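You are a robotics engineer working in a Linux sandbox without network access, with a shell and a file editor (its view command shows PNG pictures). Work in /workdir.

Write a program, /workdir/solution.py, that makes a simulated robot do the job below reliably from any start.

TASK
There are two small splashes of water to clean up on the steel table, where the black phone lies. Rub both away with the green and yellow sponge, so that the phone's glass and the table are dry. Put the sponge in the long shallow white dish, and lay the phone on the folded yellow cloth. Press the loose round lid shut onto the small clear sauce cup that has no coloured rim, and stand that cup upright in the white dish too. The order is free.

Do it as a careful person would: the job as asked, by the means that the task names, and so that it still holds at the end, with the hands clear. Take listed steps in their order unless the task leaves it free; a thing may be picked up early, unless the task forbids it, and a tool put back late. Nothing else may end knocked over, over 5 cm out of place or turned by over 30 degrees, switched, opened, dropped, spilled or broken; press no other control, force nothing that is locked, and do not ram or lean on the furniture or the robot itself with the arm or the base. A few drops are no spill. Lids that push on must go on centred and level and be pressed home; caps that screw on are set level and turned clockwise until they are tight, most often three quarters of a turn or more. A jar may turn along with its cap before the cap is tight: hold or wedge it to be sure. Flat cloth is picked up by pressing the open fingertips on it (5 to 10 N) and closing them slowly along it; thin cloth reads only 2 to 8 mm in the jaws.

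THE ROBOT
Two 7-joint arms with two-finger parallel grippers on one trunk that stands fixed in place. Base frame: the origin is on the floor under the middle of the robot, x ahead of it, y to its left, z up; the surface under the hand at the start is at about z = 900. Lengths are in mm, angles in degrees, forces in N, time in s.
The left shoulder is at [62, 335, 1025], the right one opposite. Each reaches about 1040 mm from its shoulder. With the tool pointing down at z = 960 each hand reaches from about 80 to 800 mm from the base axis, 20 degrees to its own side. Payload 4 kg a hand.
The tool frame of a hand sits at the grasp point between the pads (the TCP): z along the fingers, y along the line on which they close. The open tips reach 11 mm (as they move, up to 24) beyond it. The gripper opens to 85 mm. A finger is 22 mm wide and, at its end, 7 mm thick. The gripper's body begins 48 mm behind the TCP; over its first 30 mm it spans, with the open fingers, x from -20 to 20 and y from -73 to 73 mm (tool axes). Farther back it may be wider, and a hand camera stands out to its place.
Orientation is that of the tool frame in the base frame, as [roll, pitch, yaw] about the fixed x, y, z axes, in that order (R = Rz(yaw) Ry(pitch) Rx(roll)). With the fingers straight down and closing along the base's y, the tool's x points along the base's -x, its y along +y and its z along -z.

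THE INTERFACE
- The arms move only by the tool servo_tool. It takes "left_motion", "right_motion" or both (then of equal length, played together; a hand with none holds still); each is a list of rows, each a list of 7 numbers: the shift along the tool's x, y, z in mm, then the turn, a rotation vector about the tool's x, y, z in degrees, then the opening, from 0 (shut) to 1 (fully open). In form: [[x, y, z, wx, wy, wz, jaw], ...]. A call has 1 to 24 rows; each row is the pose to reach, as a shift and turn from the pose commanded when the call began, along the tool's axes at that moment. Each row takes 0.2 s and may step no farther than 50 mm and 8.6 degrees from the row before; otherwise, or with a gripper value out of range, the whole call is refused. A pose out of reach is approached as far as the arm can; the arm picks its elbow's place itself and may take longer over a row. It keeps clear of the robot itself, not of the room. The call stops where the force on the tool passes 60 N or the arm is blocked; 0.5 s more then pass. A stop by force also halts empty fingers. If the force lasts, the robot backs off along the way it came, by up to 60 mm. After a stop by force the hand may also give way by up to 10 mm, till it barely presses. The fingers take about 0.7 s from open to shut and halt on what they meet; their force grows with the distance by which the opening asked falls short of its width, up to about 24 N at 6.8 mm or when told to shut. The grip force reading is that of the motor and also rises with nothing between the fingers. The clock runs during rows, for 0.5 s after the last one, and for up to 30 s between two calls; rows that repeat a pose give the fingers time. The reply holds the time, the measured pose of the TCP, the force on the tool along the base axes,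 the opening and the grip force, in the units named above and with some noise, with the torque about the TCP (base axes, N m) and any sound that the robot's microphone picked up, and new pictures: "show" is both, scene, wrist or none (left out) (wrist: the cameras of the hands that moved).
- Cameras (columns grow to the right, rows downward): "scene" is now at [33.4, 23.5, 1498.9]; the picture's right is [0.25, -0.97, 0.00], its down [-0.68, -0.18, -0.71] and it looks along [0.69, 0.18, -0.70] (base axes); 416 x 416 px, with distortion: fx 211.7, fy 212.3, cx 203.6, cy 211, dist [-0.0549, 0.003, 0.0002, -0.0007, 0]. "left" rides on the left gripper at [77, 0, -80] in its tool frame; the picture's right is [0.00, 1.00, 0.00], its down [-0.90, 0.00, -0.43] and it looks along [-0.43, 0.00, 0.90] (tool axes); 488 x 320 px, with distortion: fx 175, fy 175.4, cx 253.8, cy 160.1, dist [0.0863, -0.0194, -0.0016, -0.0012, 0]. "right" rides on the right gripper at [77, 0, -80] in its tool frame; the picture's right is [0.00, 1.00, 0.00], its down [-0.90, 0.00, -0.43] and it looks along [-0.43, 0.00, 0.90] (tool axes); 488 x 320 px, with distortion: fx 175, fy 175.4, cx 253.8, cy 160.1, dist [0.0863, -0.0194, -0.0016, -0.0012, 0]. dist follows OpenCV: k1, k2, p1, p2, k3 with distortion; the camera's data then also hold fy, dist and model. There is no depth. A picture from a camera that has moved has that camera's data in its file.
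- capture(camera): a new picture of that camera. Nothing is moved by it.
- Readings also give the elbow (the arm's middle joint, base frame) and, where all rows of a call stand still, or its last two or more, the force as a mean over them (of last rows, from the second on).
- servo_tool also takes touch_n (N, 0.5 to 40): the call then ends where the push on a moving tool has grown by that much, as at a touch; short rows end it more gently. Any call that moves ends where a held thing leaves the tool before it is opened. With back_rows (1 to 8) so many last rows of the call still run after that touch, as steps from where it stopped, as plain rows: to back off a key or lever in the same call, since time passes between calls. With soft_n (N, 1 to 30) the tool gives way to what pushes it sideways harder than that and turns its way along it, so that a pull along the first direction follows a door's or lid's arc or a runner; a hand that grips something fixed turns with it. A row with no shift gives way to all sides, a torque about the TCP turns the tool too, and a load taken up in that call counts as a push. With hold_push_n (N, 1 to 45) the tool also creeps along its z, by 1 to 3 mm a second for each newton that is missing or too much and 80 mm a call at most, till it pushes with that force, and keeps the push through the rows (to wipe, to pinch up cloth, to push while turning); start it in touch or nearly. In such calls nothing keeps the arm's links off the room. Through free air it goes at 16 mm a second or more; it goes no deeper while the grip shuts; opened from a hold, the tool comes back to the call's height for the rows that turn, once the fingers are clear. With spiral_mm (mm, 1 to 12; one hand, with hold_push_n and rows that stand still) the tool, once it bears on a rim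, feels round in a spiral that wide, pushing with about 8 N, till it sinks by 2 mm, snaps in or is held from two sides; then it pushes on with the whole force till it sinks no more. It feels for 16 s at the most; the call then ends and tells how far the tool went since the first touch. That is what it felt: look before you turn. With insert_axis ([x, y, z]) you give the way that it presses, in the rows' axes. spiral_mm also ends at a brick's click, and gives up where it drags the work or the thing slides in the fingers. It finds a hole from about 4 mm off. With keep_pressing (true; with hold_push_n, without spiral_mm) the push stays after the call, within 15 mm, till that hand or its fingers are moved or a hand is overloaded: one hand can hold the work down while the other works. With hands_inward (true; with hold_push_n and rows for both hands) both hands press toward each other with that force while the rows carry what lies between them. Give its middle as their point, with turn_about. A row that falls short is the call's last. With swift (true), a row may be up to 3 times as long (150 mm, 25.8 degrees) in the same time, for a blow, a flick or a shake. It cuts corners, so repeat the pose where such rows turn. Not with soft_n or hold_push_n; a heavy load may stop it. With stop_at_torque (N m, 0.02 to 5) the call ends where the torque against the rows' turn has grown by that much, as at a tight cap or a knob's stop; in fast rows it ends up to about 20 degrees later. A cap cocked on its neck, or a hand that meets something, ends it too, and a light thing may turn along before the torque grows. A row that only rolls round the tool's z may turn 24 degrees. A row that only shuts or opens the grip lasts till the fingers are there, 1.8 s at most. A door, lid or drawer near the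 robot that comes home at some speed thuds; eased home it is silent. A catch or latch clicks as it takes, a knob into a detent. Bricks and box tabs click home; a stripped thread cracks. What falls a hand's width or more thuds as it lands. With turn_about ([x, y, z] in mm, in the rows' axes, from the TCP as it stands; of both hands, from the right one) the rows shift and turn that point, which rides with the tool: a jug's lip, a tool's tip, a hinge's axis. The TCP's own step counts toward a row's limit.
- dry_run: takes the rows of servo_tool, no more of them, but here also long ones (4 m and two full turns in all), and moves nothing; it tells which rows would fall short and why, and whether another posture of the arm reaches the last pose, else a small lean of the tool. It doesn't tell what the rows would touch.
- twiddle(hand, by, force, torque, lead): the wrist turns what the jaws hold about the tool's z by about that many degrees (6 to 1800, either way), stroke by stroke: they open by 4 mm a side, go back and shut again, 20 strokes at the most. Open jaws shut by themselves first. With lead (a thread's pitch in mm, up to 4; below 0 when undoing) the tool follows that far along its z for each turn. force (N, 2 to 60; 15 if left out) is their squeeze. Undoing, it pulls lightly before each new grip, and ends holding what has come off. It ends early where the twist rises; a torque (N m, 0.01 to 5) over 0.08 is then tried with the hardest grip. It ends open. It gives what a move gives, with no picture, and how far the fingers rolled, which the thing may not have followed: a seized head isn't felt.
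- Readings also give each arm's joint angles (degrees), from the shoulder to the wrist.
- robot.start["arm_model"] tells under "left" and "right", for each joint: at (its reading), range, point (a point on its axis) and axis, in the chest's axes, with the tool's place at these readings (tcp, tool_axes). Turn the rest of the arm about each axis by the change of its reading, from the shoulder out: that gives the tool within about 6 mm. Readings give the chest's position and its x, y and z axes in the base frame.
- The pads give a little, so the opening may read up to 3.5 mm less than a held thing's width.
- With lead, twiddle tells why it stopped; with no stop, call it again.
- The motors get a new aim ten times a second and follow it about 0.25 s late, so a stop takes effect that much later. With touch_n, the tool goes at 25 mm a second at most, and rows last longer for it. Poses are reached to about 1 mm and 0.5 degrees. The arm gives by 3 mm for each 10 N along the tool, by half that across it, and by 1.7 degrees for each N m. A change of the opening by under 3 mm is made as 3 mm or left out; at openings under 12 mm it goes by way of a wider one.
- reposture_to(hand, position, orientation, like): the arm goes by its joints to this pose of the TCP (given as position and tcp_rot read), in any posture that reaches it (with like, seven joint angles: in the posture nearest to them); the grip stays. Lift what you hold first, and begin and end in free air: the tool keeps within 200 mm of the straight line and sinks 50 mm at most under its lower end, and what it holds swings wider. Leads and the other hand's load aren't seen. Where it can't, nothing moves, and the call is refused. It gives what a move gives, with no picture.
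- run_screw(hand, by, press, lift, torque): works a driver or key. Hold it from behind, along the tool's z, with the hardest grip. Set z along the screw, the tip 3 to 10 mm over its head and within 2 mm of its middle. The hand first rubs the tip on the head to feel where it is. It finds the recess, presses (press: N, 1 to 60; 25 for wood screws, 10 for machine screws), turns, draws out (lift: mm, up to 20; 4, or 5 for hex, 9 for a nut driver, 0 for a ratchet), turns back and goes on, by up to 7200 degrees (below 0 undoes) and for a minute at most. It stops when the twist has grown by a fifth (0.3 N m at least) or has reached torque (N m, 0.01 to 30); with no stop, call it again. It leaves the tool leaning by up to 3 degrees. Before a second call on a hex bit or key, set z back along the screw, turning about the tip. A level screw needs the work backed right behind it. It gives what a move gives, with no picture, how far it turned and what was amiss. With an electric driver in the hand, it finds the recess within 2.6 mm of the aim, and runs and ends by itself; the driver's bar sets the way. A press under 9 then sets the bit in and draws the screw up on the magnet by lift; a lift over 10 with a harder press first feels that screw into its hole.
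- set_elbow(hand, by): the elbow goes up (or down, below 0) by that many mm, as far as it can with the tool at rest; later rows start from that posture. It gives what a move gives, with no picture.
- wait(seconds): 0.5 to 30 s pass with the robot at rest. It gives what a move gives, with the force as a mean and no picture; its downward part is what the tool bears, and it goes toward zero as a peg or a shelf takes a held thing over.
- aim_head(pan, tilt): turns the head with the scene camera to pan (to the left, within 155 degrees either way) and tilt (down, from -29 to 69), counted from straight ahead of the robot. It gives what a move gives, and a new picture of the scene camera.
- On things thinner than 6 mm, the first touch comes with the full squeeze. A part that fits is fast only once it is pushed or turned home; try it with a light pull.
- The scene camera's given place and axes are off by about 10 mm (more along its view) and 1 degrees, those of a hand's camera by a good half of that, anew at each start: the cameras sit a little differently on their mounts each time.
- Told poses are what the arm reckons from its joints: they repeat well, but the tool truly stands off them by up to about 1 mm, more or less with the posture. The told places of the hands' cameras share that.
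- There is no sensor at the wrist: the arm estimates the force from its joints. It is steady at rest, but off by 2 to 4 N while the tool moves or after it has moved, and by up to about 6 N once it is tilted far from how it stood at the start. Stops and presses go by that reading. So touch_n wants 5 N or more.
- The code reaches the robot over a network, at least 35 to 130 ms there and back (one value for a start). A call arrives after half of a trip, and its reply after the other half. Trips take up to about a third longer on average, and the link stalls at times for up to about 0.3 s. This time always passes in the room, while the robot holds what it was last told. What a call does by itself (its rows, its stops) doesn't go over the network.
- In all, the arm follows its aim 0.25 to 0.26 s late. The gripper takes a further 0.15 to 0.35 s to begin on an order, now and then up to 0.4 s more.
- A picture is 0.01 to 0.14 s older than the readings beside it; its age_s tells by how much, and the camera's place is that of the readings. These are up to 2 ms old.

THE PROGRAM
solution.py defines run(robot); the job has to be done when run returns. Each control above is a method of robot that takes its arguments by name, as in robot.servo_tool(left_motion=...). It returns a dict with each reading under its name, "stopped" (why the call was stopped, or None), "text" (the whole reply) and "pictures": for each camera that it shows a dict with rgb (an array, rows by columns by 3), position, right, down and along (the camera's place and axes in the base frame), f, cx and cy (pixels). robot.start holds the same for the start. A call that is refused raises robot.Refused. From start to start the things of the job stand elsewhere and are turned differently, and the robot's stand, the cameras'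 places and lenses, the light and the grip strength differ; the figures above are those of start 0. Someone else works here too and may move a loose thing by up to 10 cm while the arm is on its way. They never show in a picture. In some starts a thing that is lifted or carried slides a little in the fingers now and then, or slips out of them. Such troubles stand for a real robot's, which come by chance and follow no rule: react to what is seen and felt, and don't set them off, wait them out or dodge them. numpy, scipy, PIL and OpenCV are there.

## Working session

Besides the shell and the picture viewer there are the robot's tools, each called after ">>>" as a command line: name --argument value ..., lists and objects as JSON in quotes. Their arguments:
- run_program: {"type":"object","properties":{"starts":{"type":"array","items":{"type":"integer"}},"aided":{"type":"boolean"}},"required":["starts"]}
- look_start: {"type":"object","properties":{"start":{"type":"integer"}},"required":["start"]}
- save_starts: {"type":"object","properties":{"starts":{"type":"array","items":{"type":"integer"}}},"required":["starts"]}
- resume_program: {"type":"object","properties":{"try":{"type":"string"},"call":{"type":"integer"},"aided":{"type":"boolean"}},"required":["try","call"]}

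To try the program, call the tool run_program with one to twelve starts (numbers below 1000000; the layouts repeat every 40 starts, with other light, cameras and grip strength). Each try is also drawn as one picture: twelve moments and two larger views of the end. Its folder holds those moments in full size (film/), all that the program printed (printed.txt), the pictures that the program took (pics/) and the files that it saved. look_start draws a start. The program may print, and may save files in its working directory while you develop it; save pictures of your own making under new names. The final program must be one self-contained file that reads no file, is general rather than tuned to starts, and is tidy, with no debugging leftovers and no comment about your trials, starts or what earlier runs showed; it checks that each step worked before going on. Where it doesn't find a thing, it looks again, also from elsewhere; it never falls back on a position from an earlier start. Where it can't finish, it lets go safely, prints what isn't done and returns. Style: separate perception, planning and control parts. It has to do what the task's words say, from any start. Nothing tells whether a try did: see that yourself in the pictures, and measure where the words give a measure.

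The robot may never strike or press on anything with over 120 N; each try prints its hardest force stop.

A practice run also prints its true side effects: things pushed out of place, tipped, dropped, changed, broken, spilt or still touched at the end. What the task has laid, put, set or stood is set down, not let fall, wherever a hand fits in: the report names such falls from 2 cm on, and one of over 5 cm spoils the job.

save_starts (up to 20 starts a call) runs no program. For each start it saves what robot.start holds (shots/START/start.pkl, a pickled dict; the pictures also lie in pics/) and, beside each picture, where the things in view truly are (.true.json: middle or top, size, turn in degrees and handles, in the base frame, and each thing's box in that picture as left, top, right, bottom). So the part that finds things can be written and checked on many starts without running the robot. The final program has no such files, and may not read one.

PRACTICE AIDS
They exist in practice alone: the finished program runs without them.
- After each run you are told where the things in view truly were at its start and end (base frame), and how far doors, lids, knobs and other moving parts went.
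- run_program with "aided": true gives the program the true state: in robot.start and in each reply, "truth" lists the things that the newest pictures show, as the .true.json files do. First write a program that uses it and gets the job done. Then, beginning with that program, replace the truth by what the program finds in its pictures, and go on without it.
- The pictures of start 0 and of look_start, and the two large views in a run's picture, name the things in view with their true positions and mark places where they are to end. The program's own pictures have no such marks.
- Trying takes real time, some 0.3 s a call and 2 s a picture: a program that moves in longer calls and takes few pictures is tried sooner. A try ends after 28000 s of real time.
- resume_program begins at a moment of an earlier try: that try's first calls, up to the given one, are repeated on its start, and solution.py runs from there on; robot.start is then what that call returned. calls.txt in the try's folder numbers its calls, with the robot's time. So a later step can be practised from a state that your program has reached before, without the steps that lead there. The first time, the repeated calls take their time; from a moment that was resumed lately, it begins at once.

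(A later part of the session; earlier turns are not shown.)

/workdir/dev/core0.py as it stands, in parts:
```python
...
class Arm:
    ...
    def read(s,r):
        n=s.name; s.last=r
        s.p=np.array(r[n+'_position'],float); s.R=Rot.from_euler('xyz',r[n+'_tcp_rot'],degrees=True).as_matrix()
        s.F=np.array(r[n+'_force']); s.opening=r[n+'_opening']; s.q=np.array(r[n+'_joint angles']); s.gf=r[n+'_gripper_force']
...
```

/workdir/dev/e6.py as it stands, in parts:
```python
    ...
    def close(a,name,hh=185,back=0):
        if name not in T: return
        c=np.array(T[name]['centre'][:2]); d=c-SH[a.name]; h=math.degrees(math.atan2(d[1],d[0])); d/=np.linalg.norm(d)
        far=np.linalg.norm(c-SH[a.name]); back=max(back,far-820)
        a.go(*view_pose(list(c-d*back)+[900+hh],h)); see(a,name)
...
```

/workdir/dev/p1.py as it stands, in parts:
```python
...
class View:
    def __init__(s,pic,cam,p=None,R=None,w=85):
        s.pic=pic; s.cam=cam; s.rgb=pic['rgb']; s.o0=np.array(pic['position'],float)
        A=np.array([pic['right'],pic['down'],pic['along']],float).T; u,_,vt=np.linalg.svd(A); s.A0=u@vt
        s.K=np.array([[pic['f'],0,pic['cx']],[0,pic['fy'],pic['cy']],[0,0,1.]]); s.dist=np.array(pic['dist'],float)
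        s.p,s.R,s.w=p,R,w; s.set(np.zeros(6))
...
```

View /workdir/dev/v.png

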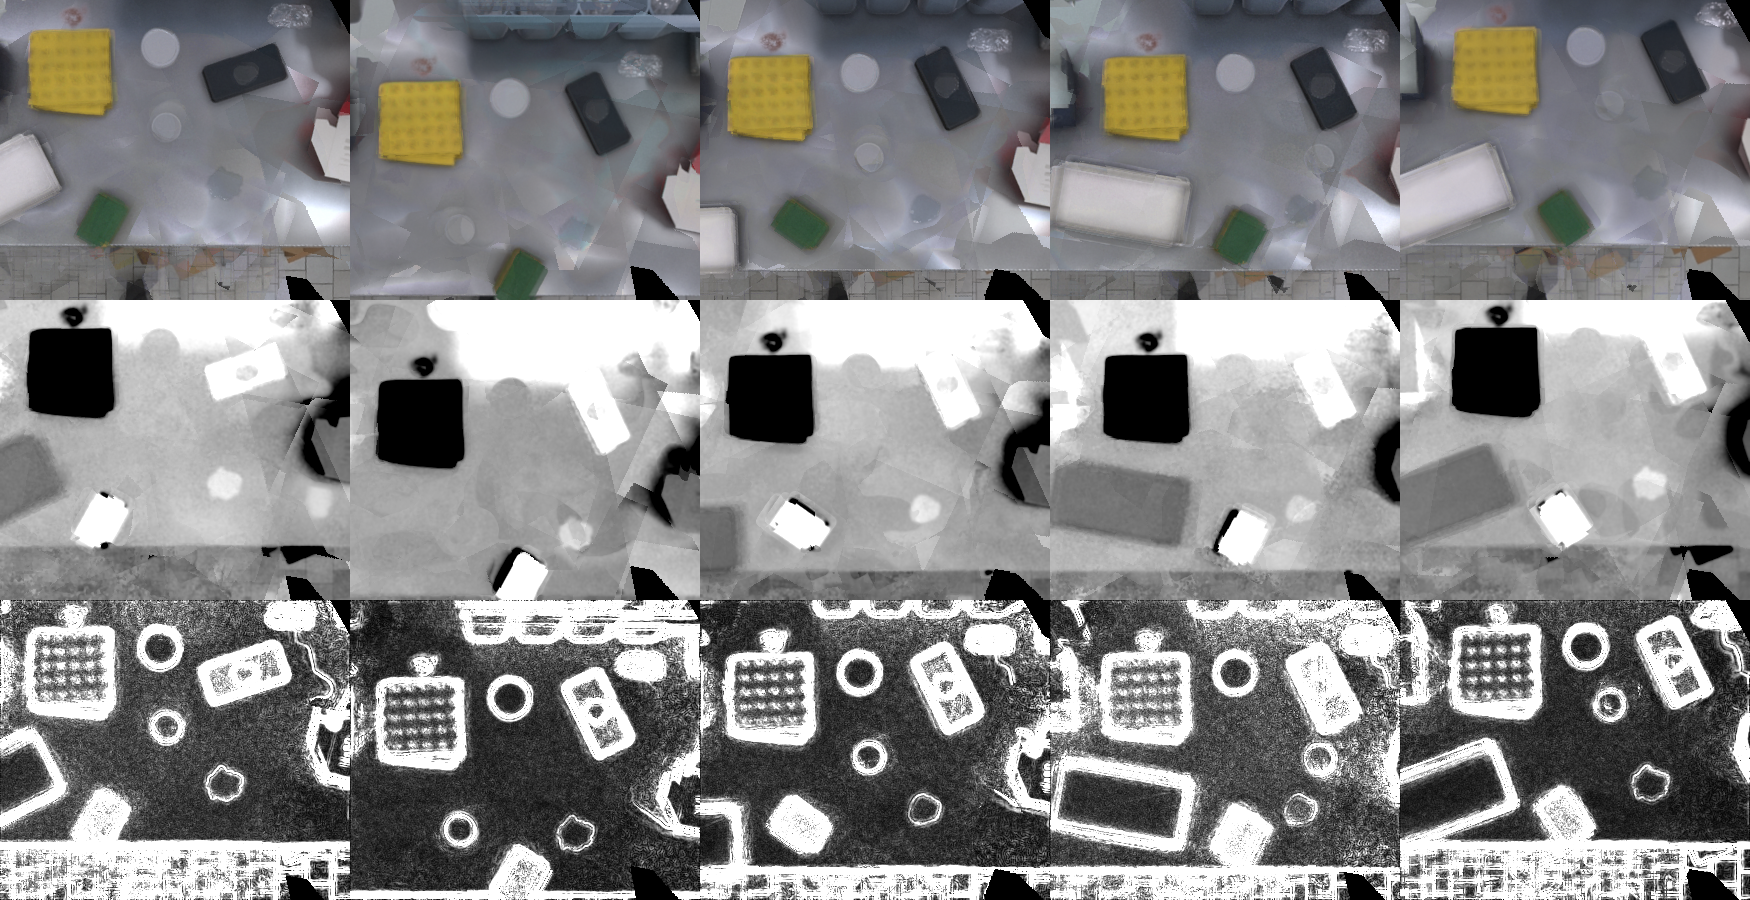

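```bash
cd /workdir; cat > src/10_model.py <<'E'
"""Dry the phone and the table with the sponge, shut the sauce cup, and put everything away.

The file has five parts: the models of the hand and the things, perception, planning, control and
the job itself.  Lengths are in mm, angles in degrees, forces in N, all in the robot's base frame.
"""
import math
from dataclasses import dataclass, replace

import cv2
import numpy as np
from scipy import ndimage
from scipy.optimize import least_squares
from scipy.spatial.transform import Rotation

# ======================================================================================
# Models
# ======================================================================================

TABLE = 900.0
WORK_AREA = (280.0, 980.0, -420.0, 680.0)  # x from, x to, y from, y to
SHOULDERS = {"left": np.array([62.0, 335.0, 1025.0]), "right": np.array([62.0, -335.0, 1025.0])}
WRIST_TO_TCP = 309.5
FULL_OPENING = 85.0
FINGER_WIDTH = 22.0
CAMERA_IN_TOOL = np.array([77.0, 0.0, -80.0])
CAMERA_LEAN = 25.5  # with this lean of the tool the hand camera looks straight down
UP = np.array([0.0, 0.0, 1.0])


class Trouble(Exception):
    """A step did not go as planned."""


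@dataclass(frozen=True)
class Shape:
    """A thing's outline from above (a rounded rectangle or a circle) and how it shows."""
    name: str
    half_length: float
    half_width: float
    corner: float
    height: float       # of the whole thing
    top: float          # height of the outline
    foot: float         # height of the outline where the side wall faces the camera
    tone: str           # the measure of colour in which the inside exceeds the outside
    contrast: float     # by how much it exceeds the picture's median at least
    least_score: float

    @property
    def round(self):
        return self.corner >= self.half_length

    @property
    def radius(self):
        return math.hypot(self.half_length - self.corner, self.half_width - self.corner) + self.corner


SPONGE = Shape("sponge", 45.0, 31.0, 7.0, 32.0, 32.0, 32.0, "green", 0.2, 0.40)
PHONE = Shape("phone", 77.5, 36.5, 9.0, 9.0, 8.0, 1.0, "dark", 0.25, 0.40)
DISH = Shape("dish", 130.5, 65.5, 10.0, 25.0, 24.5, 24.5, "light", 0.1, 0.35)
CLOTH = Shape("cloth", 83.0, 83.0, 8.0, 20.0, 14.0, 14.0, "yellow", 0.7, 0.35)
LID = Shape("lid", 37.5, 37.5, 37.5, 9.5, 8.0, 1.0, "light", -1.0, 0.35)
CUP = Shape("cup", 29.0, 29.0, 29.0, 39.0, 1.5, 1.5, "light", -1.0, 0.22)
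SHUT_CUP = Shape("shut cup", 37.5, 37.5, 37.5, 42.5, 41.0, 34.0, "light", -1.0, 0.35)
SPLASH = Shape("splash", 40.0, 40.0, 40.0, 0.0, 0.5, 0.5, "wet", -1.0, 0.15)
CUP_FLARE = 6.0     # the cup's rim is this much wider all round than the bottom that shows
DISH_FLOOR = 4.0
DISH_WALL = 9.0
LID_SEAT = 33.0     # height of the lid's lower edge on the shut cup


@dataclass(frozen=True)
class Thing:
    """Where a thing is: its middle, the direction of its length and the level it stands on."""
    shape: Shape
    xy: np.ndarray
    yaw: float = 0.0
    base: float = TABLE
    score: float = 1.0

    def distance(self, points):
        """Signed distance of points from the outline, negative inside."""
        shape = self.shape
        local = np.abs((np.asarray(points)[..., :2] - self.xy) @ turn2(self.yaw))
        over = local - [shape.half_length - shape.corner, shape.half_width - shape.corner]
        return (np.linalg.norm(np.maximum(over, 0), axis=-1)
                + np.minimum(over.max(axis=-1), 0) - shape.corner)

    def outline(self, spacing):
        """Points on the outline, and their outward normals."""
        shape = self.shape
        flat = np.array([shape.half_length, shape.half_width]) - shape.corner
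        points, normals = [], []
        for quarter in range(4):
            corner = flat * np.sign(direction(90 * quarter + 45))
            steps = max(2, round(shape.corner * math.pi / 2 / spacing))
            for angle in 90 * (quarter + (np.arange(steps) + 0.5) / steps):
                normals.append(direction(angle))
                points.append(corner + shape.corner * normals[-1])
            side = flat * np.sign(direction(90 * quarter + 135)) - corner
            steps = round(np.linalg.norm(side) / spacing)
            for part in (np.arange(steps) + 0.5) / max(steps, 1):
                normals.append(direction(90 * quarter + 90))
                points.append(corner + part * side + shape.corner * normals[-1])
        turn = turn2(self.yaw)
        return self.xy + np.array(points) @ turn.T, np.array(normals) @ turn.T

    def apart(self, other):
        """How far the outline has moved at most, from this place to another of the same thing."""
        turn = 0.0 if self.shape.round else math.radians(abs(wrap(self.yaw - other.yaw, 180)))
        return np.linalg.norm(self.xy - other.xy) + turn * self.shape.half_width


@dataclass(frozen=True)
class Pose:
    """A pose of a hand.  The camera's side faces `heading`, and the fingers lean that way too."""
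    xyz: np.ndarray
    heading: float
    lean: float

    @property
    def axes(self):
        ahead, tilt = at_height(direction(self.heading), 0.0), math.radians(self.lean)
        x = ahead * math.cos(tilt) + UP * math.sin(tilt)
        z = ahead * math.sin(tilt) - UP * math.cos(tilt)
        return np.array([x, np.cross(z, x), z]).T

    def shifted(self, shift):
        return replace(self, xyz=self.xyz + shift)

    def backed(self, distance):
        return self.shifted(-distance * self.axes[:, 2])

    def toward(self, other, part):
        return Pose(self.xyz + part * (other.xyz - self.xyz),
                    self.heading + part * (other.heading - self.heading),
                    self.lean + part * (other.lean - self.lean))


@dataclass(frozen=True)
class Hold:
    """How a thing sits in a hand that keeps its lean, so that the thing stays level."""
    shape: Shape
    hand: str
    lean: float
    offset: np.ndarray  # of the thing's middle from the TCP, along the heading and to its left
    rise: float         # of the TCP over the thing's base
    turn: float = 0.0   # of the thing's length from the heading

    def pose(self, thing):
        heading = thing.yaw - self.turn
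        return Pose(at_height(thing.xy - turn2(heading) @ self.offset, thing.base + self.rise),
                    heading, self.lean)

    def thing(self, pose):
        return Thing(self.shape, pose.xyz[:2] + turn2(pose.heading) @ self.offset,
                     pose.heading + self.turn, pose.xyz[2] - self.rise)


def direction(angle):
    return np.array([math.cos(math.radians(angle)), math.sin(math.radians(angle))])


def bearing(vector):
    return math.degrees(math.atan2(vector[1], vector[0]))


def wrap(angle, period=360.0):
    return (angle + period / 2) % period - period / 2


def turn2(angle):
    return np.array([direction(angle), direction(angle + 90)]).T


def at_height(xy, z):
    xy = np.asarray(xy, float)
    return np.concatenate([xy, np.broadcast_to(z, xy.shape[:-1])[..., None]], axis=-1)


def tip_reach(opening):
    """How far the fingertips reach beyond the TCP; they swing on links as they close."""
    link = 57.15
    return 24.2 - link + math.sqrt(link ** 2 - (opening / 2 - 5) ** 2)


E
cat > src/20_perception.py <<'E'
# ======================================================================================
# Perception
# ======================================================================================

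TONES = {"light": (0.25, 0.5, 0.25), "dark": (-0.25, -0.5, -0.25), "green": (-1.0, 1.0, 0.0),
         "yellow": (0.0, 1.0, -1.0), "wet": (-1.25, 0.0, 0.25)}  # weights of log red, green, blue


class View:
    """A picture from a hand camera, with the camera's pose corrected for its true mount."""

    def __init__(self, hand, picture, tcp, tool, opening, mount):
        self.hand, self.tcp, self.tool, self.opening = hand, tcp, tool, opening
        self.colours = np.log(np.asarray(picture["rgb"], np.float32) + 10)
        self.told_origin = np.array(picture["position"], float)
        told = np.array([picture["right"], picture["down"], picture["along"]], float).T
        self.told_axes = Rotation.from_matrix(told).as_matrix()
        self.focal = picture["f"], picture.get("fy", picture["f"])
        self.centre = picture["cx"], picture["cy"]
        self.dist = np.array(picture.get("dist", np.zeros(5)), float)
        self.set_mount(mount)
        self.colours -= np.median(self.colours[self.clear > 0], axis=0)

    def pose(self, mount):
        """The camera's origin and axes for a mount error (shift and turn, in its own axes)."""
        turn = Rotation.from_rotvec(np.radians(mount[3:])).as_matrix()
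        return self.told_origin + self.told_axes @ mount[:3], self.told_axes @ turn

    def set_mount(self, mount):
        self.origin, self.axes = self.pose(mount)
        self.clear = np.ones(self.colours.shape[:2], np.uint8)
        tip, half = tip_reach(self.opening), self.opening / 2
        pad = [(12, half, tip), (-12, half, tip), (12, half + 10, tip),
               (12, half, tip - 38), (-12, half, tip - 38), (14, half + 20, tip - 38)]
        links = [(20, half - 8, tip - 38), (-20, half - 8, tip - 38), (20, half + 22, tip - 36),
                 (20, 78, -65), (20, 8, -70), (-20, 8, -70)]
        body = [(36, 0, -66), (36, 40, -66), (-20, 0, -66), (-20, 40, -66)]
        for part in (pad, links, body):
            for side in (-1, 1):
                self._hide(self.tcp + (np.array(part, float) * [1, side, 1]) @ self.tool.T)

    def _hide(self, corners):
        hull = cv2.convexHull(np.stack(self.project(corners), -1).astype(np.int32))
        cv2.fillConvexPoly(self.clear, hull, 0)
        cv2.polylines(self.clear, [hull], True, 0, 9)

    def hide(self, thing):
        """Leave out the part of the picture that a held thing covers."""
        points, normals = thing.outline(10.0)
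        self._hide(np.concatenate([at_height(points + 5 * normals, thing.base + height)
                                   for height in (0.0, thing.shape.height)]))

    def project(self, points):
        local = (points - self.origin) @ self.axes
        depth = np.maximum(local[..., 2], 1e-3)
        x, y = np.clip(local[..., 0] / depth, -9, 9), np.clip(local[..., 1] / depth, -9, 9)
        k1, k2, p1, p2, k3 = self.dist
        r2 = np.minimum(x * x + y * y, 3.2)
        radial = 1 + r2 * (k1 + r2 * (k2 + r2 * k3))
        u = x * radial + 2 * p1 * x * y + p2 * (r2 + 2 * x * x)
        v = y * radial + p1 * (r2 + 2 * y * y) + 2 * p2 * x * y
        return ((self.focal[0] * u + self.centre[0]).astype(np.float32),
                (self.focal[1] * v + self.centre[1]).astype(np.float32))

    def pixel_size(self, z):
        return (self.origin[2] - z) / self.focal[0]

    def sample(self, points, tone, spacing=0.0):
        """A tone at a 2-D array of points, and which of the points are in clear view."""
        level = self.colours @ np.float32(TONES[tone])
        pixels = spacing / self.pixel_size(points[..., 2].mean())
        if pixels > 1.3:
            level = blur(level, 0.4 * pixels)
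        u, v = self.project(points)
        return (cv2.remap(level, u, v, cv2.INTER_CUBIC, borderMode=cv2.BORDER_REPLICATE),
                cv2.remap(self.clear, u, v, cv2.INTER_NEAREST) > 0)


class Grid:
    """A level raster over a part of the table; rows run along x, columns along y."""

    def __init__(self, area, cell):
        self.cell = cell
        xs, ys = np.arange(area[0], area[1], cell), np.arange(area[2], area[3], cell)
        self.xy = np.stack(np.meshgrid(xs, ys, indexing="ij"), -1)

    @classmethod
    def around(cls, xy, radius, cell):
        return cls((xy[0] - radius, xy[0] + radius, xy[1] - radius, xy[1] + radius), cell)

    def render(self, view, z, tone):
        return view.sample(at_height(self.xy, z), tone, self.cell)

    def value(self, layer, points):
        cells = np.round((np.asarray(points)[..., :2] - self.xy[0, 0]) / self.cell).astype(int)
        cells = np.clip(cells, 0, np.array(layer.shape) - 1)
        return layer[cells[..., 0], cells[..., 1]]


def blur(image, sigma):
    return cv2.GaussianBlur(image, (0, 0), sigma)


def sharp_slopes(level):
    """The slope of a raster along x and y, without the steel's soft highlights."""
    fine = blur(level, 0.9) - 0.8 * blur(level, 3.0)
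    return np.stack([cv2.Sobel(fine, cv2.CV_32F, 0, 1), cv2.Sobel(fine, cv2.CV_32F, 1, 0)], -1) / 8


def edge_field(views, grid, shape, base):
    """Directions of the edges that could be the shape's, averaged over the views, and where seen.

    Reflections move from view to view and so fade in the average.
    """
    total = np.zeros(grid.xy.shape, np.float32)
    count = np.zeros(grid.xy.shape[:2], np.float32)
    for view in views:
        level, seen = grid.render(view, base + shape.top, shape.tone)
        slope = sharp_slopes(level)
        slope /= np.linalg.norm(slope, axis=-1, keepdims=True) + 0.012
        coloured = cv2.dilate(level, np.ones((5, 5), np.uint8)) > shape.contrast
        total += slope * (seen & coloured)[..., None]
        count += seen
    return total / np.maximum(count, min(3, (len(views) + 1) // 2))[..., None], np.minimum(count, 1)


def match_outline(views, shape, grid, yaws, base, allowed):
    """The allowed place on the grid where the shape's outline is best borne out by the views."""
    field, seen = edge_field(views, grid, shape, base)
    half = math.ceil(shape.radius / grid.cell) + 1
    best = None
    for yaw in yaws:
        points, normals = Thing(shape, np.zeros(2), yaw).outline(grid.cell / 2)
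        cells = tuple(np.round(points / grid.cell).astype(int).T + half)
        kernels = np.zeros((3, 2 * half + 1, 2 * half + 1), np.float32)
        for kernel, weights in zip(kernels, (-normals[:, 0], -normals[:, 1], 1.0)):
            np.add.at(kernel, cells, weights / len(points))
        along_x, along_y, share = (
            cv2.filter2D(layer, -1, kernel, borderType=cv2.BORDER_CONSTANT)
            for layer, kernel in zip((field[..., 0], field[..., 1], seen), kernels))
        scores = np.where(allowed, (along_x + along_y) / np.maximum(share, 0.7), -1)
        peak = np.unravel_index(scores.argmax(), scores.shape)
        if best is None or scores[peak] > best.score:
            best = Thing(shape, grid.xy[peak], float(yaw), base, float(scores[peak]))
    return best


def match_near(views, thing, reach, cell, turn=0.0):
    """The best match within `reach` of where the thing is believed to be."""
    shape = thing.shape
    grid = Grid.around(thing.xy, shape.radius + reach + 6 * cell, cell)
    steps = 0 if shape.round else math.ceil(turn * shape.half_length / (90 * cell))
    return match_outline(views, shape, grid, thing.yaw + np.linspace(-turn, turn, 2 * steps + 1) * bool(steps),
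                         thing.base, np.linalg.norm(grid.xy - thing.xy, axis=-1) <= reach)


def trace_outline(view, thing, reach):
    """Edge points within `reach` of the thing's outline: rays in camera axes, and their heights."""
    shape = thing.shape
    points, normals = thing.outline(2.5)
    wall_seen = np.sum((view.origin[:2] - points) * normals, axis=1) > 0
    heights = thing.base + np.where(wall_seen, shape.foot, shape.top)
    step, margin = view.pixel_size(thing.base + shape.top) / 4, 8
    count = math.ceil(reach / step) + margin
    offsets = step * np.arange(-count, count + 1)
    lines = points[:, None] + normals[:, None] * offsets[:, None]
    level, seen = view.sample(at_height(lines, heights[:, None]), shape.tone)
    fall = -np.gradient(cv2.GaussianBlur(level, (0, 0), 2.5, sigmaY=0.7), axis=1) * 4
    peak = fall[:, margin:-margin].argmax(axis=1) + margin
    before, top, after = (fall[np.arange(len(points)), peak + k] for k in (-1, 0, 1))
    good = seen.all(axis=1) & (top > 0.012) & (top >= before) & (top >= after)
    offset = offsets[peak] + step * 0.5 * (after - before) / np.maximum(2 * top - before - after, 1e-9)
    edge = at_height(points + normals * offset[:, None], heights)[good]
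    return (edge - view.origin) @ view.axes, heights[good]


def on_level(origin, axes, rays, heights):
    rays = rays @ axes.T
    return origin[:2] + rays[:, :2] * ((heights - origin[2]) / rays[:, 2])[:, None]


def moved(thing, change):
    return replace(thing, xy=thing.xy + change[:2], yaw=thing.yaw + change[2])


def refine(views, thing):
    """Fit the thing's place to its edges, to a fraction of a pixel."""
    for reach in (4.0, 2.5):
        edge = np.concatenate([on_level(view.origin, view.axes, *trace_outline(view, thing, reach))
                               for view in views])
        if len(edge) < 20:
            break

        def misfit(change):
            return np.append(moved(thing, change).distance(edge) - change[3], change / [20, 20, 20, 0.5])

        thing = moved(thing, least_squares(misfit, np.zeros(4), loss="cauchy", f_scale=0.5).x)
    return thing


def search(views, shape, area, others, base=TABLE):
    """The best match of the shape in an area, at any turn, away from the other things."""
    grid = Grid(area, max(2.5, shape.half_width / 9))
    allowed = np.ones(grid.xy.shape[:2], bool)
    for other in others:
        allowed &= other.distance(grid.xy) > 0.6 * shape.half_width
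    yaws = [0.0] if shape.round else np.arange(0, 180, 90 * grid.cell / shape.half_length)
    return match_outline(views, shape, grid, yaws, base, allowed)


def calibrate(views, things):
    """The mount errors of the hand cameras, from how the things' outlines shift between views."""
    hands = sorted({view.hand for view in views})
    edges = []
    for view in views:
        for index, thing in enumerate(things):
            local = match_near([view], thing, 25.0, 2.5, turn=4.0)
            if local.score > thing.shape.least_score:
                edges.append((view, index, trace_outline(view, refine([view], local), 2.5)))

    def unpack(values):
        mounts = dict(zip(hands, values[:6 * len(hands)].reshape(-1, 6)))
        return mounts, values[6 * len(hands):].reshape(-1, 4)

    def misfit(values):
        mounts, changes = unpack(values)
        poses = {view: view.pose(mounts[view.hand]) for view in views}
        parts = [moved(things[index], changes[index]).distance(on_level(*poses[view], *edge))
                 - changes[index][3] for view, index, edge in edges]
        parts += [mount / [5, 5, 8, 0.6, 0.6, 0.6] for mount in mounts.values()]
        return np.concatenate(parts + [(changes / [30, 30, 10, 0.5]).ravel()])

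    values = np.zeros(6 * len(hands) + 4 * len(things))
    for scale in (4.0, 0.7):
        values = least_squares(misfit, values, loss="cauchy", f_scale=scale, max_nfev=15).x
    return unpack(values)[0]


def median_over(layers):
    """The median of (layer, seen) pairs for each cell, and the number of views that saw it."""
    stack = np.sort([np.where(seen, layer, np.inf) for layer, seen in layers], axis=0)
    count = np.isfinite(stack).sum(axis=0)
    middle = np.take_along_axis(stack, (np.maximum(count - 1, 0) // 2)[None], axis=0)[0]
    return np.where(count > 0, middle, 0).astype(np.float32), count


def find_splash(views, things):
    """The water on the table: a blob with a sharp edge all round, darker and bluer than steel."""
    grid = Grid(WORK_AREA, 2.5)
    field, _ = edge_field(views, grid, SPLASH, TABLE)
    for thing in things:
        field[thing.distance(grid.xy) < 10] = 0
    near, far = round(14 / grid.cell), round(48 / grid.cell)
    rays = []
    for angle in np.arange(0, 360, 15):
        ray = np.zeros((2 * far + 1, 2 * far + 1), np.uint8)
        ray[tuple(np.round(far + np.outer(direction(angle), np.arange(near, far, 0.5))).astype(int))] = 1
        rays.append(cv2.dilate(field @ np.float32(-direction(angle)), ray))
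    scores = blur(np.sort(rays, axis=0)[2:14].mean(axis=0), 2.0)
    blueness, _ = median_over([grid.render(view, TABLE, "green") for view in views])
    scores[blur(blueness, 5.0) < blur(blueness, 16.0)] = 0
    peak = np.unravel_index(scores.argmax(), scores.shape)
    return Thing(SPLASH, grid.xy[peak], score=float(scores[peak])), scores


class TableMap:
    """Where the table is free: the smooth steel that the things stand on, up to any clutter."""

    def __init__(self, views, things):
        self.grid = grid = Grid(WORK_AREA, 2.5)
        renders = [grid.render(view, TABLE, "light") for view in views]
        roughness, count = median_over([(np.linalg.norm(sharp_slopes(level), axis=-1), seen)
                                        for level, seen in renders])
        roughness = blur(roughness, 1.5)
        gap = np.min([thing.distance(grid.xy) for thing in things], axis=0)
        beside = (gap > 25) & (gap < 50)
        smooth = (count > 0) & (roughness < 2.5 * np.percentile(roughness[beside], 40))
        labels, _ = ndimage.label(ndimage.binary_opening(smooth, iterations=3))
        largest = np.bincount(labels[beside & (labels > 0)]).argmax()
        self.front = np.percentile(grid.xy[labels == largest][:, 0], 0.5)
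        free = ((labels == largest) | (gap < 30)) & (grid.xy[..., 0] > self.front)
        self._room = ndimage.distance_transform_edt(free) * grid.cell
        self._clutter = ndimage.distance_transform_edt(free | (grid.xy[..., 0] < self.front + 15)) * grid.cell

    def room(self, points):
        """Distance of points from clutter and from the table's edge."""
        return self.grid.value(self._room, points)

    def clutter(self, points):
        return self.grid.value(self._clutter, points)


E
cd dev; cat > h.py <<'E'
import pickle,glob,sys,time,os
exec(open('/workdir/src/10_model.py').read()); exec(open('/workdir/src/20_perception.py').read())
np.set_printoptions(suppress=True,linewidth=200,precision=2)
NAMES={'sponge':'sponge','phone':'mobile phone','dish':'ladle rest','lid':'sauce cup lid','cup':'sauce cup','cloth':'folded cleaning cloth','shut cup':'sauce cup lid'}
def load(d):
    L=pickle.load(open(d+'/log.pkl','rb')); V=[]; T={}
    for r in L[1:]:
        cam=list(r['pictures'])[0]
        for t in r['truth']:
            if 'centre' in t: T[t['name']]=t
        if cam=='scene': continue
        v=View(cam,r['pictures'][cam],r['p'],r['R'],r['open'],np.zeros(6)); v.tag=r['tag']; V.append(v)
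    return V,T
def err(th,T):
    if th is None: return 'NONE'
    t=T[NAMES[th.shape.name]]; s=f"{th.shape.name} {th.score:.2f} {np.round(th.xy-t['centre'][:2],1)}"
    if 'yaw' in t and th.shape in (PHONE,DISH): s+=f" {wrap(th.yaw-t['yaw']-90,180):.1f}"
    return s
def show(im): return np.clip(im,0,255).astype('u1')[::-1,::-1]
E
cat > t1.py <<'E'
from h import *
ims=[]
for d in sorted(glob.glob('../runs/009_*')):
    V,T=load(d); S=[v for v in V if v.tag=='survey']; t0=time.time()
    th=[]
    for s in (CLOTH,SPONGE,PHONE,DISH): th.append(search(S,s,WORK_AREA,th))
    print(d,'coarse',*[err(t,T) for t in th],sep=' | ')
    t1=time.time(); M=calibrate(S,th[1:]); t2=time.time()
    for v in V: v.set_mount(M[v.hand])
    print('  ',M)
    th=[refine(S,match_near(S,t,20,2.5,4)) for t in th]
    for s in (LID,CUP): th.append(refine(S,search(S,s,WORK_AREA,th)))
    print('   fine',*[err(t,T) for t in th],sep=' | ')
    sp,sc=find_splash(S,th); G=Grid(WORK_AREA,2.5)
    print('   splash',sp.xy,round(sp.score,2),'second',sc[np.linalg.norm(G.xy-sp.xy,axis=-1)>60].max().round(2),'rel lid',sp.xy-T['sauce cup lid']['centre'][:2], 'next lid/cup',[round(search(S,s,WORK_AREA,th).score,2) for s in (LID,CUP)])
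    tm=TableMap(S,th+[sp])
    ims.append(np.vstack([show(sc*500),show(tm._room*3+(tm._room>0)*60)]))
    o=[]
    for t in th:
        for v in V:
            if v.tag==NAMES[t.shape.name]: o.append(err(refine([v],match_near([v],t,20,2.0,4)),T))
    print('   close',*o,sep=' | ')
    print('   t',round(t1-t0,1),round(t2-t1,1),round(time.time()-t2,1))
cv2.imwrite('v.png',np.vstack([np.hstack(ims[:3]),np.hstack(ims[3:])]))
E
python t1.py
```

```text
../runs/009_start0 | coarse | cloth 0.86 [-11.2  -3.2] | sponge 0.71 [-2.3  0.2] | phone 0.73 [-6.2  7.3] -0.7 | dish 0.54 [-6.  -3.2] -1.6
   {'left': array([-4.87, -0.37, -3.96, -0.09, -0.36,  0.35]), 'right': array([ 3.33, -3.47,  0.39,  0.33,  0.34, -0.08])}
   fine | cloth 0.50 [-4.6 -2.7] | sponge 0.82 [-0.8  0.7] | phone 0.72 [-0.4  1. ] -0.3 | dish 0.74 [-0.7  0.7] -0.4 | lid 0.71 [0.6 0.3] | cup 0.39 [305.   62.5]
   splash [ 562.5 -155. ] 0.55 second 0.41 rel lid [-267.5 -135. ] next lid/cup [0.35, 0.32]
   close | sponge 0.86 [-0.8  0.2] | phone 0.92 [0.  0.5] -0.4 | dish 0.83 [0.2 1.1] -0.4 | lid 0.86 [-0.6  0.6] | cup 0.00 [286.   57.5] | cup 0.00 [286.   57.5]
   t 6.4 9.2 5.6
../runs/009_start1 | coarse | cloth 0.81 [-3.4 -3.2] | sponge 0.51 [ 1.9 -1.7] | phone 0.45 [1.8 9.2] -2.5 | dish 0.54 [-0.2 -5.6] -2.3
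   {'left': array([-0.29,  5.68, -5.68,  0.39, -1.15,  0.47]), 'right': array([  4.85,   3.63, -11.62,  -0.7 ,   0.13,   0.4 ])}
   fine | cloth 0.44 [-1.1 -3.2] | sponge 0.83 [1.4 0.4] | phone 0.72 [ 0.9 -1. ] 0.1 | dish 0.64 [0.5 0.3] -0.3 | lid 0.67 [ 1.8 -0.9] | cup 0.41 [ 1. -0.]
   splash [ 460. -155.] 0.5 second 0.44 rel lid [-270. -135.] next lid/cup [0.41, 0.36]
   close | sponge 0.84 [1.5 0.3] | phone 0.92 [ 1.1 -0.3] -0.2 | dish 0.80 [-0.1  1.8] -0.1 | lid 0.83 [1.1 0.2] | cup 0.74 [1.5 0.5] | cup 0.72 [1.3 0. ]
   t 7.1 9.1 6.3
../runs/009_start13 | coarse | cloth 0.90 [ 1.9 -3.2] | sponge 0.50 [2.2 0.7] | phone 0.66 [0.4 1.1] -2.5 | dish 0.52 [-0.6  5.4] -1.7
   {'left': array([-4.58, -0.07,  5.62,  0.4 , -0.15,  0.67]), 'right': array([-2.84,  5.87,  1.75,  0.27,  0.19, -0.34])}
   fine | cloth 0.51 [-3.8 -1.8] | sponge 0.81 [-0.4  0.5] | phone 0.70 [-0.3  1.2] -0.2 | dish 0.74 [-1.1  0.3] 0.2 | lid 0.74 [0.6 0.1] | cup 0.39 [ 92.2 496.8]
   splash [ 512.5 -152.5] 0.49 second 0.47 rel lid [-267.5 -132.5] next lid/cup [0.45, 0.31]
   close | sponge 0.86 [-0.7 -1.1] | phone 0.92 [-0.7  1. ] -0.1 | dish 0.91 [-2.  -0.6] 0.3 | lid 0.85 [-1.1  0.8] | cup 0.00 [ 73.2 491.8] | cup 0.00 [ 73.2 491.8]
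   t 7.8 10.0 5.7
../runs/009_start3 | coarse | cloth 0.85 [-7.3  0.7] | sponge 0.53 [-1.3  5.3] | phone 0.40 [0.4 2.4] 2.3 | dish 0.32 [166.6 405.5] 10.3
   {'left': array([  4.71,   5.37, -14.64,   1.57,  -1.46,  -0.93]), 'right': array([ 0.35,  0.31, -4.71, -1.02,  0.12,  0.35])}
   fine | cloth 0.42 [-2.1  1.2] | sponge 0.80 [ 0.5 -0.3] | phone 0.61 [ 1.2 -1.4] -0.1 | dish 0.18 [171.7 423.1] 9.4 | lid 0.68 [ 1.5 -0.9] | cup 0.29 [83.1 38.4]
   splash [ 515. -200.] 0.43 second 0.41 rel lid [-265. -130.] next lid/cup [0.33, 0.29]
   close | sponge 0.79 [ 0.4 -0. ] | phone 0.91 [ 1.6 -1.4] -0.2 | dish 0.00 [161.  406.4] 13.4 | lid 0.86 [ 0.8 -0.5] | cup 0.27 [101.2  46.4] | cup 0.20 [67.8 35. ]
   t 7.2 9.4 5.7
../runs/009_start4 | coarse | cloth 0.82 [7.2 0.7] | sponge 0.61 [-0.4  6.6] | phone 0.50 [3.2 2.4] -2.5 | dish 0.36 [ 2.7 10.4] 0.4
   {'left': array([ 4.16,  3.89,  0.11,  0.54, -0.03, -0.4 ]), 'right': array([ 7.03,  2.34,  8.82, -0.45,  0.09, -0.35])}
   fine | cloth 0.45 [-2.7 -1.5] | sponge 0.83 [0.2 0.2] | phone 0.73 [-0.8 -1.4] -0.5 | dish 0.68 [ 0.2 -0. ] 0.3 | lid 0.71 [ 1.9 -1.9] | cup 0.34 [264.2  80.7]
   splash [ 562.5 -205. ] 0.48 second 0.38 rel lid [-267.5 -135. ] next lid/cup [0.31, 0.33]
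   close | sponge 0.85 [-0.6 -1.7] | phone 0.92 [-0.3 -0.7] -0.4 | dish 0.89 [-0.5 -1. ] 0.3 | lid 0.83 [-0.3 -0.9] | cup 0.00 [245.2  75.7] | cup 0.01 [259.2  99.7]
   t 7.9 8.3 4.4
../runs/009_start8 | coarse | cloth 0.72 [-7.3  0.7] | sponge 0.61 [-2.1  3. ] | phone 0.49 [-7.7  6.5] 2.3 | dish 0.43 [-5.2 -3.7] 2.5
   {'left': array([ 0.79, -5.94, -4.21, -0.51, -0.09,  0.29]), 'right': array([  5.55,  -5.03, -20.91,  -0.21,  -0.48,   0.1 ])}
   fine | cloth 0.43 [-2.8  2.2] | sponge 0.82 [ 0.5 -0.9] | phone 0.80 [ 0.5 -1.5] 0.1 | dish 0.71 [ 1.1 -0.4] -0.1 | lid 0.78 [ 0.9 -1.2] | cup 0.38 [114.1 517.6]
   splash [ 510. -200.] 0.47 second 0.44 rel lid [-270. -130.] next lid/cup [0.37, 0.3]
   close | sponge 0.85 [ 1.7 -0.2] | phone 0.91 [ 1.  -1.3] -0.2 | dish 0.87 [ 1.3 -1.1] -0.2 | lid 0.85 [ 1.2 -1.2] | cup 0.00 [ 95.1 512.6] | cup 0.00 [ 95.1 512.6]
   t 7.5 8.4 5.0
numpy/_core/_methods.py:134: RuntimeWarning: overflow encountered in reduce
  ret = umr_sum(arr, axis, dtype, out, keepdims, where=where)
```

View /workdir/dev/v.png

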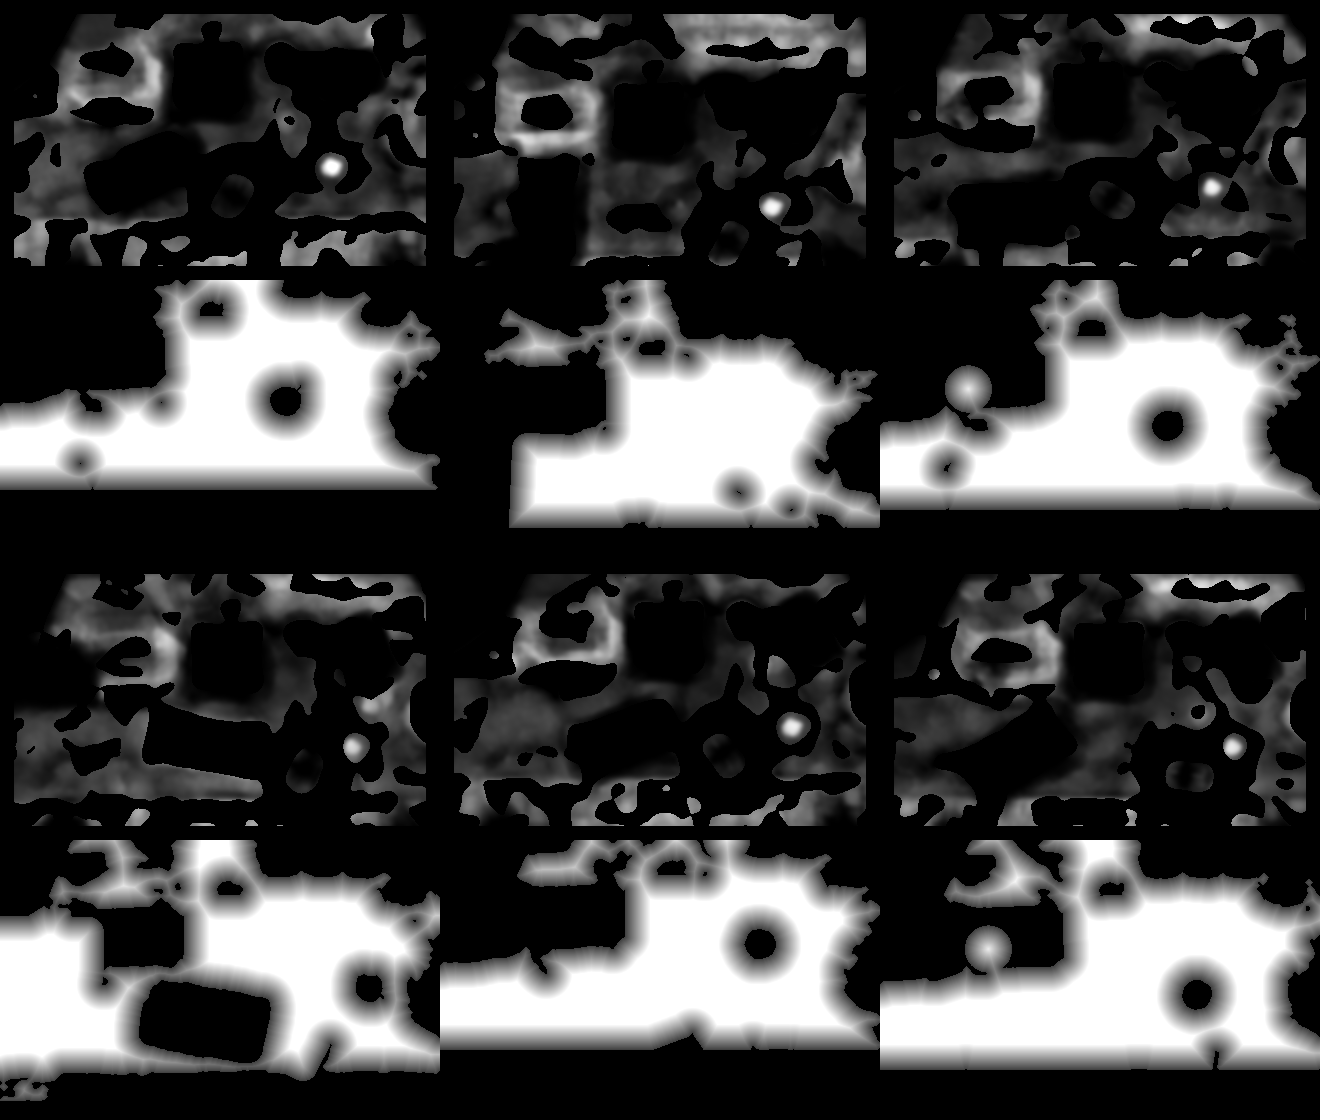

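```bash
cd /workdir/dev; cat > t4.py <<'E'
from h import *
rows=[]
for d in sorted(glob.glob('../runs/009_*')):
    V,T=load(d); M=pickle.load(open(d+'/m.pkl','rb'))
    for v in V: v.set_mount(M[v.hand])
    G=Grid.around(T['sauce cup']['centre'],70,1.0); r=[]
    for v in V:
        if v.tag in('survey','sauce cup'):
            l,s=G.render(v,901.5,'light'); r.append(show(np.exp(l)*110*(0.5+0.5*s)))
    rows.append(np.hstack(r))
cv2.imwrite('v.png',np.vstack(rows))
E
python t4.py
```

```text
(no output)
```

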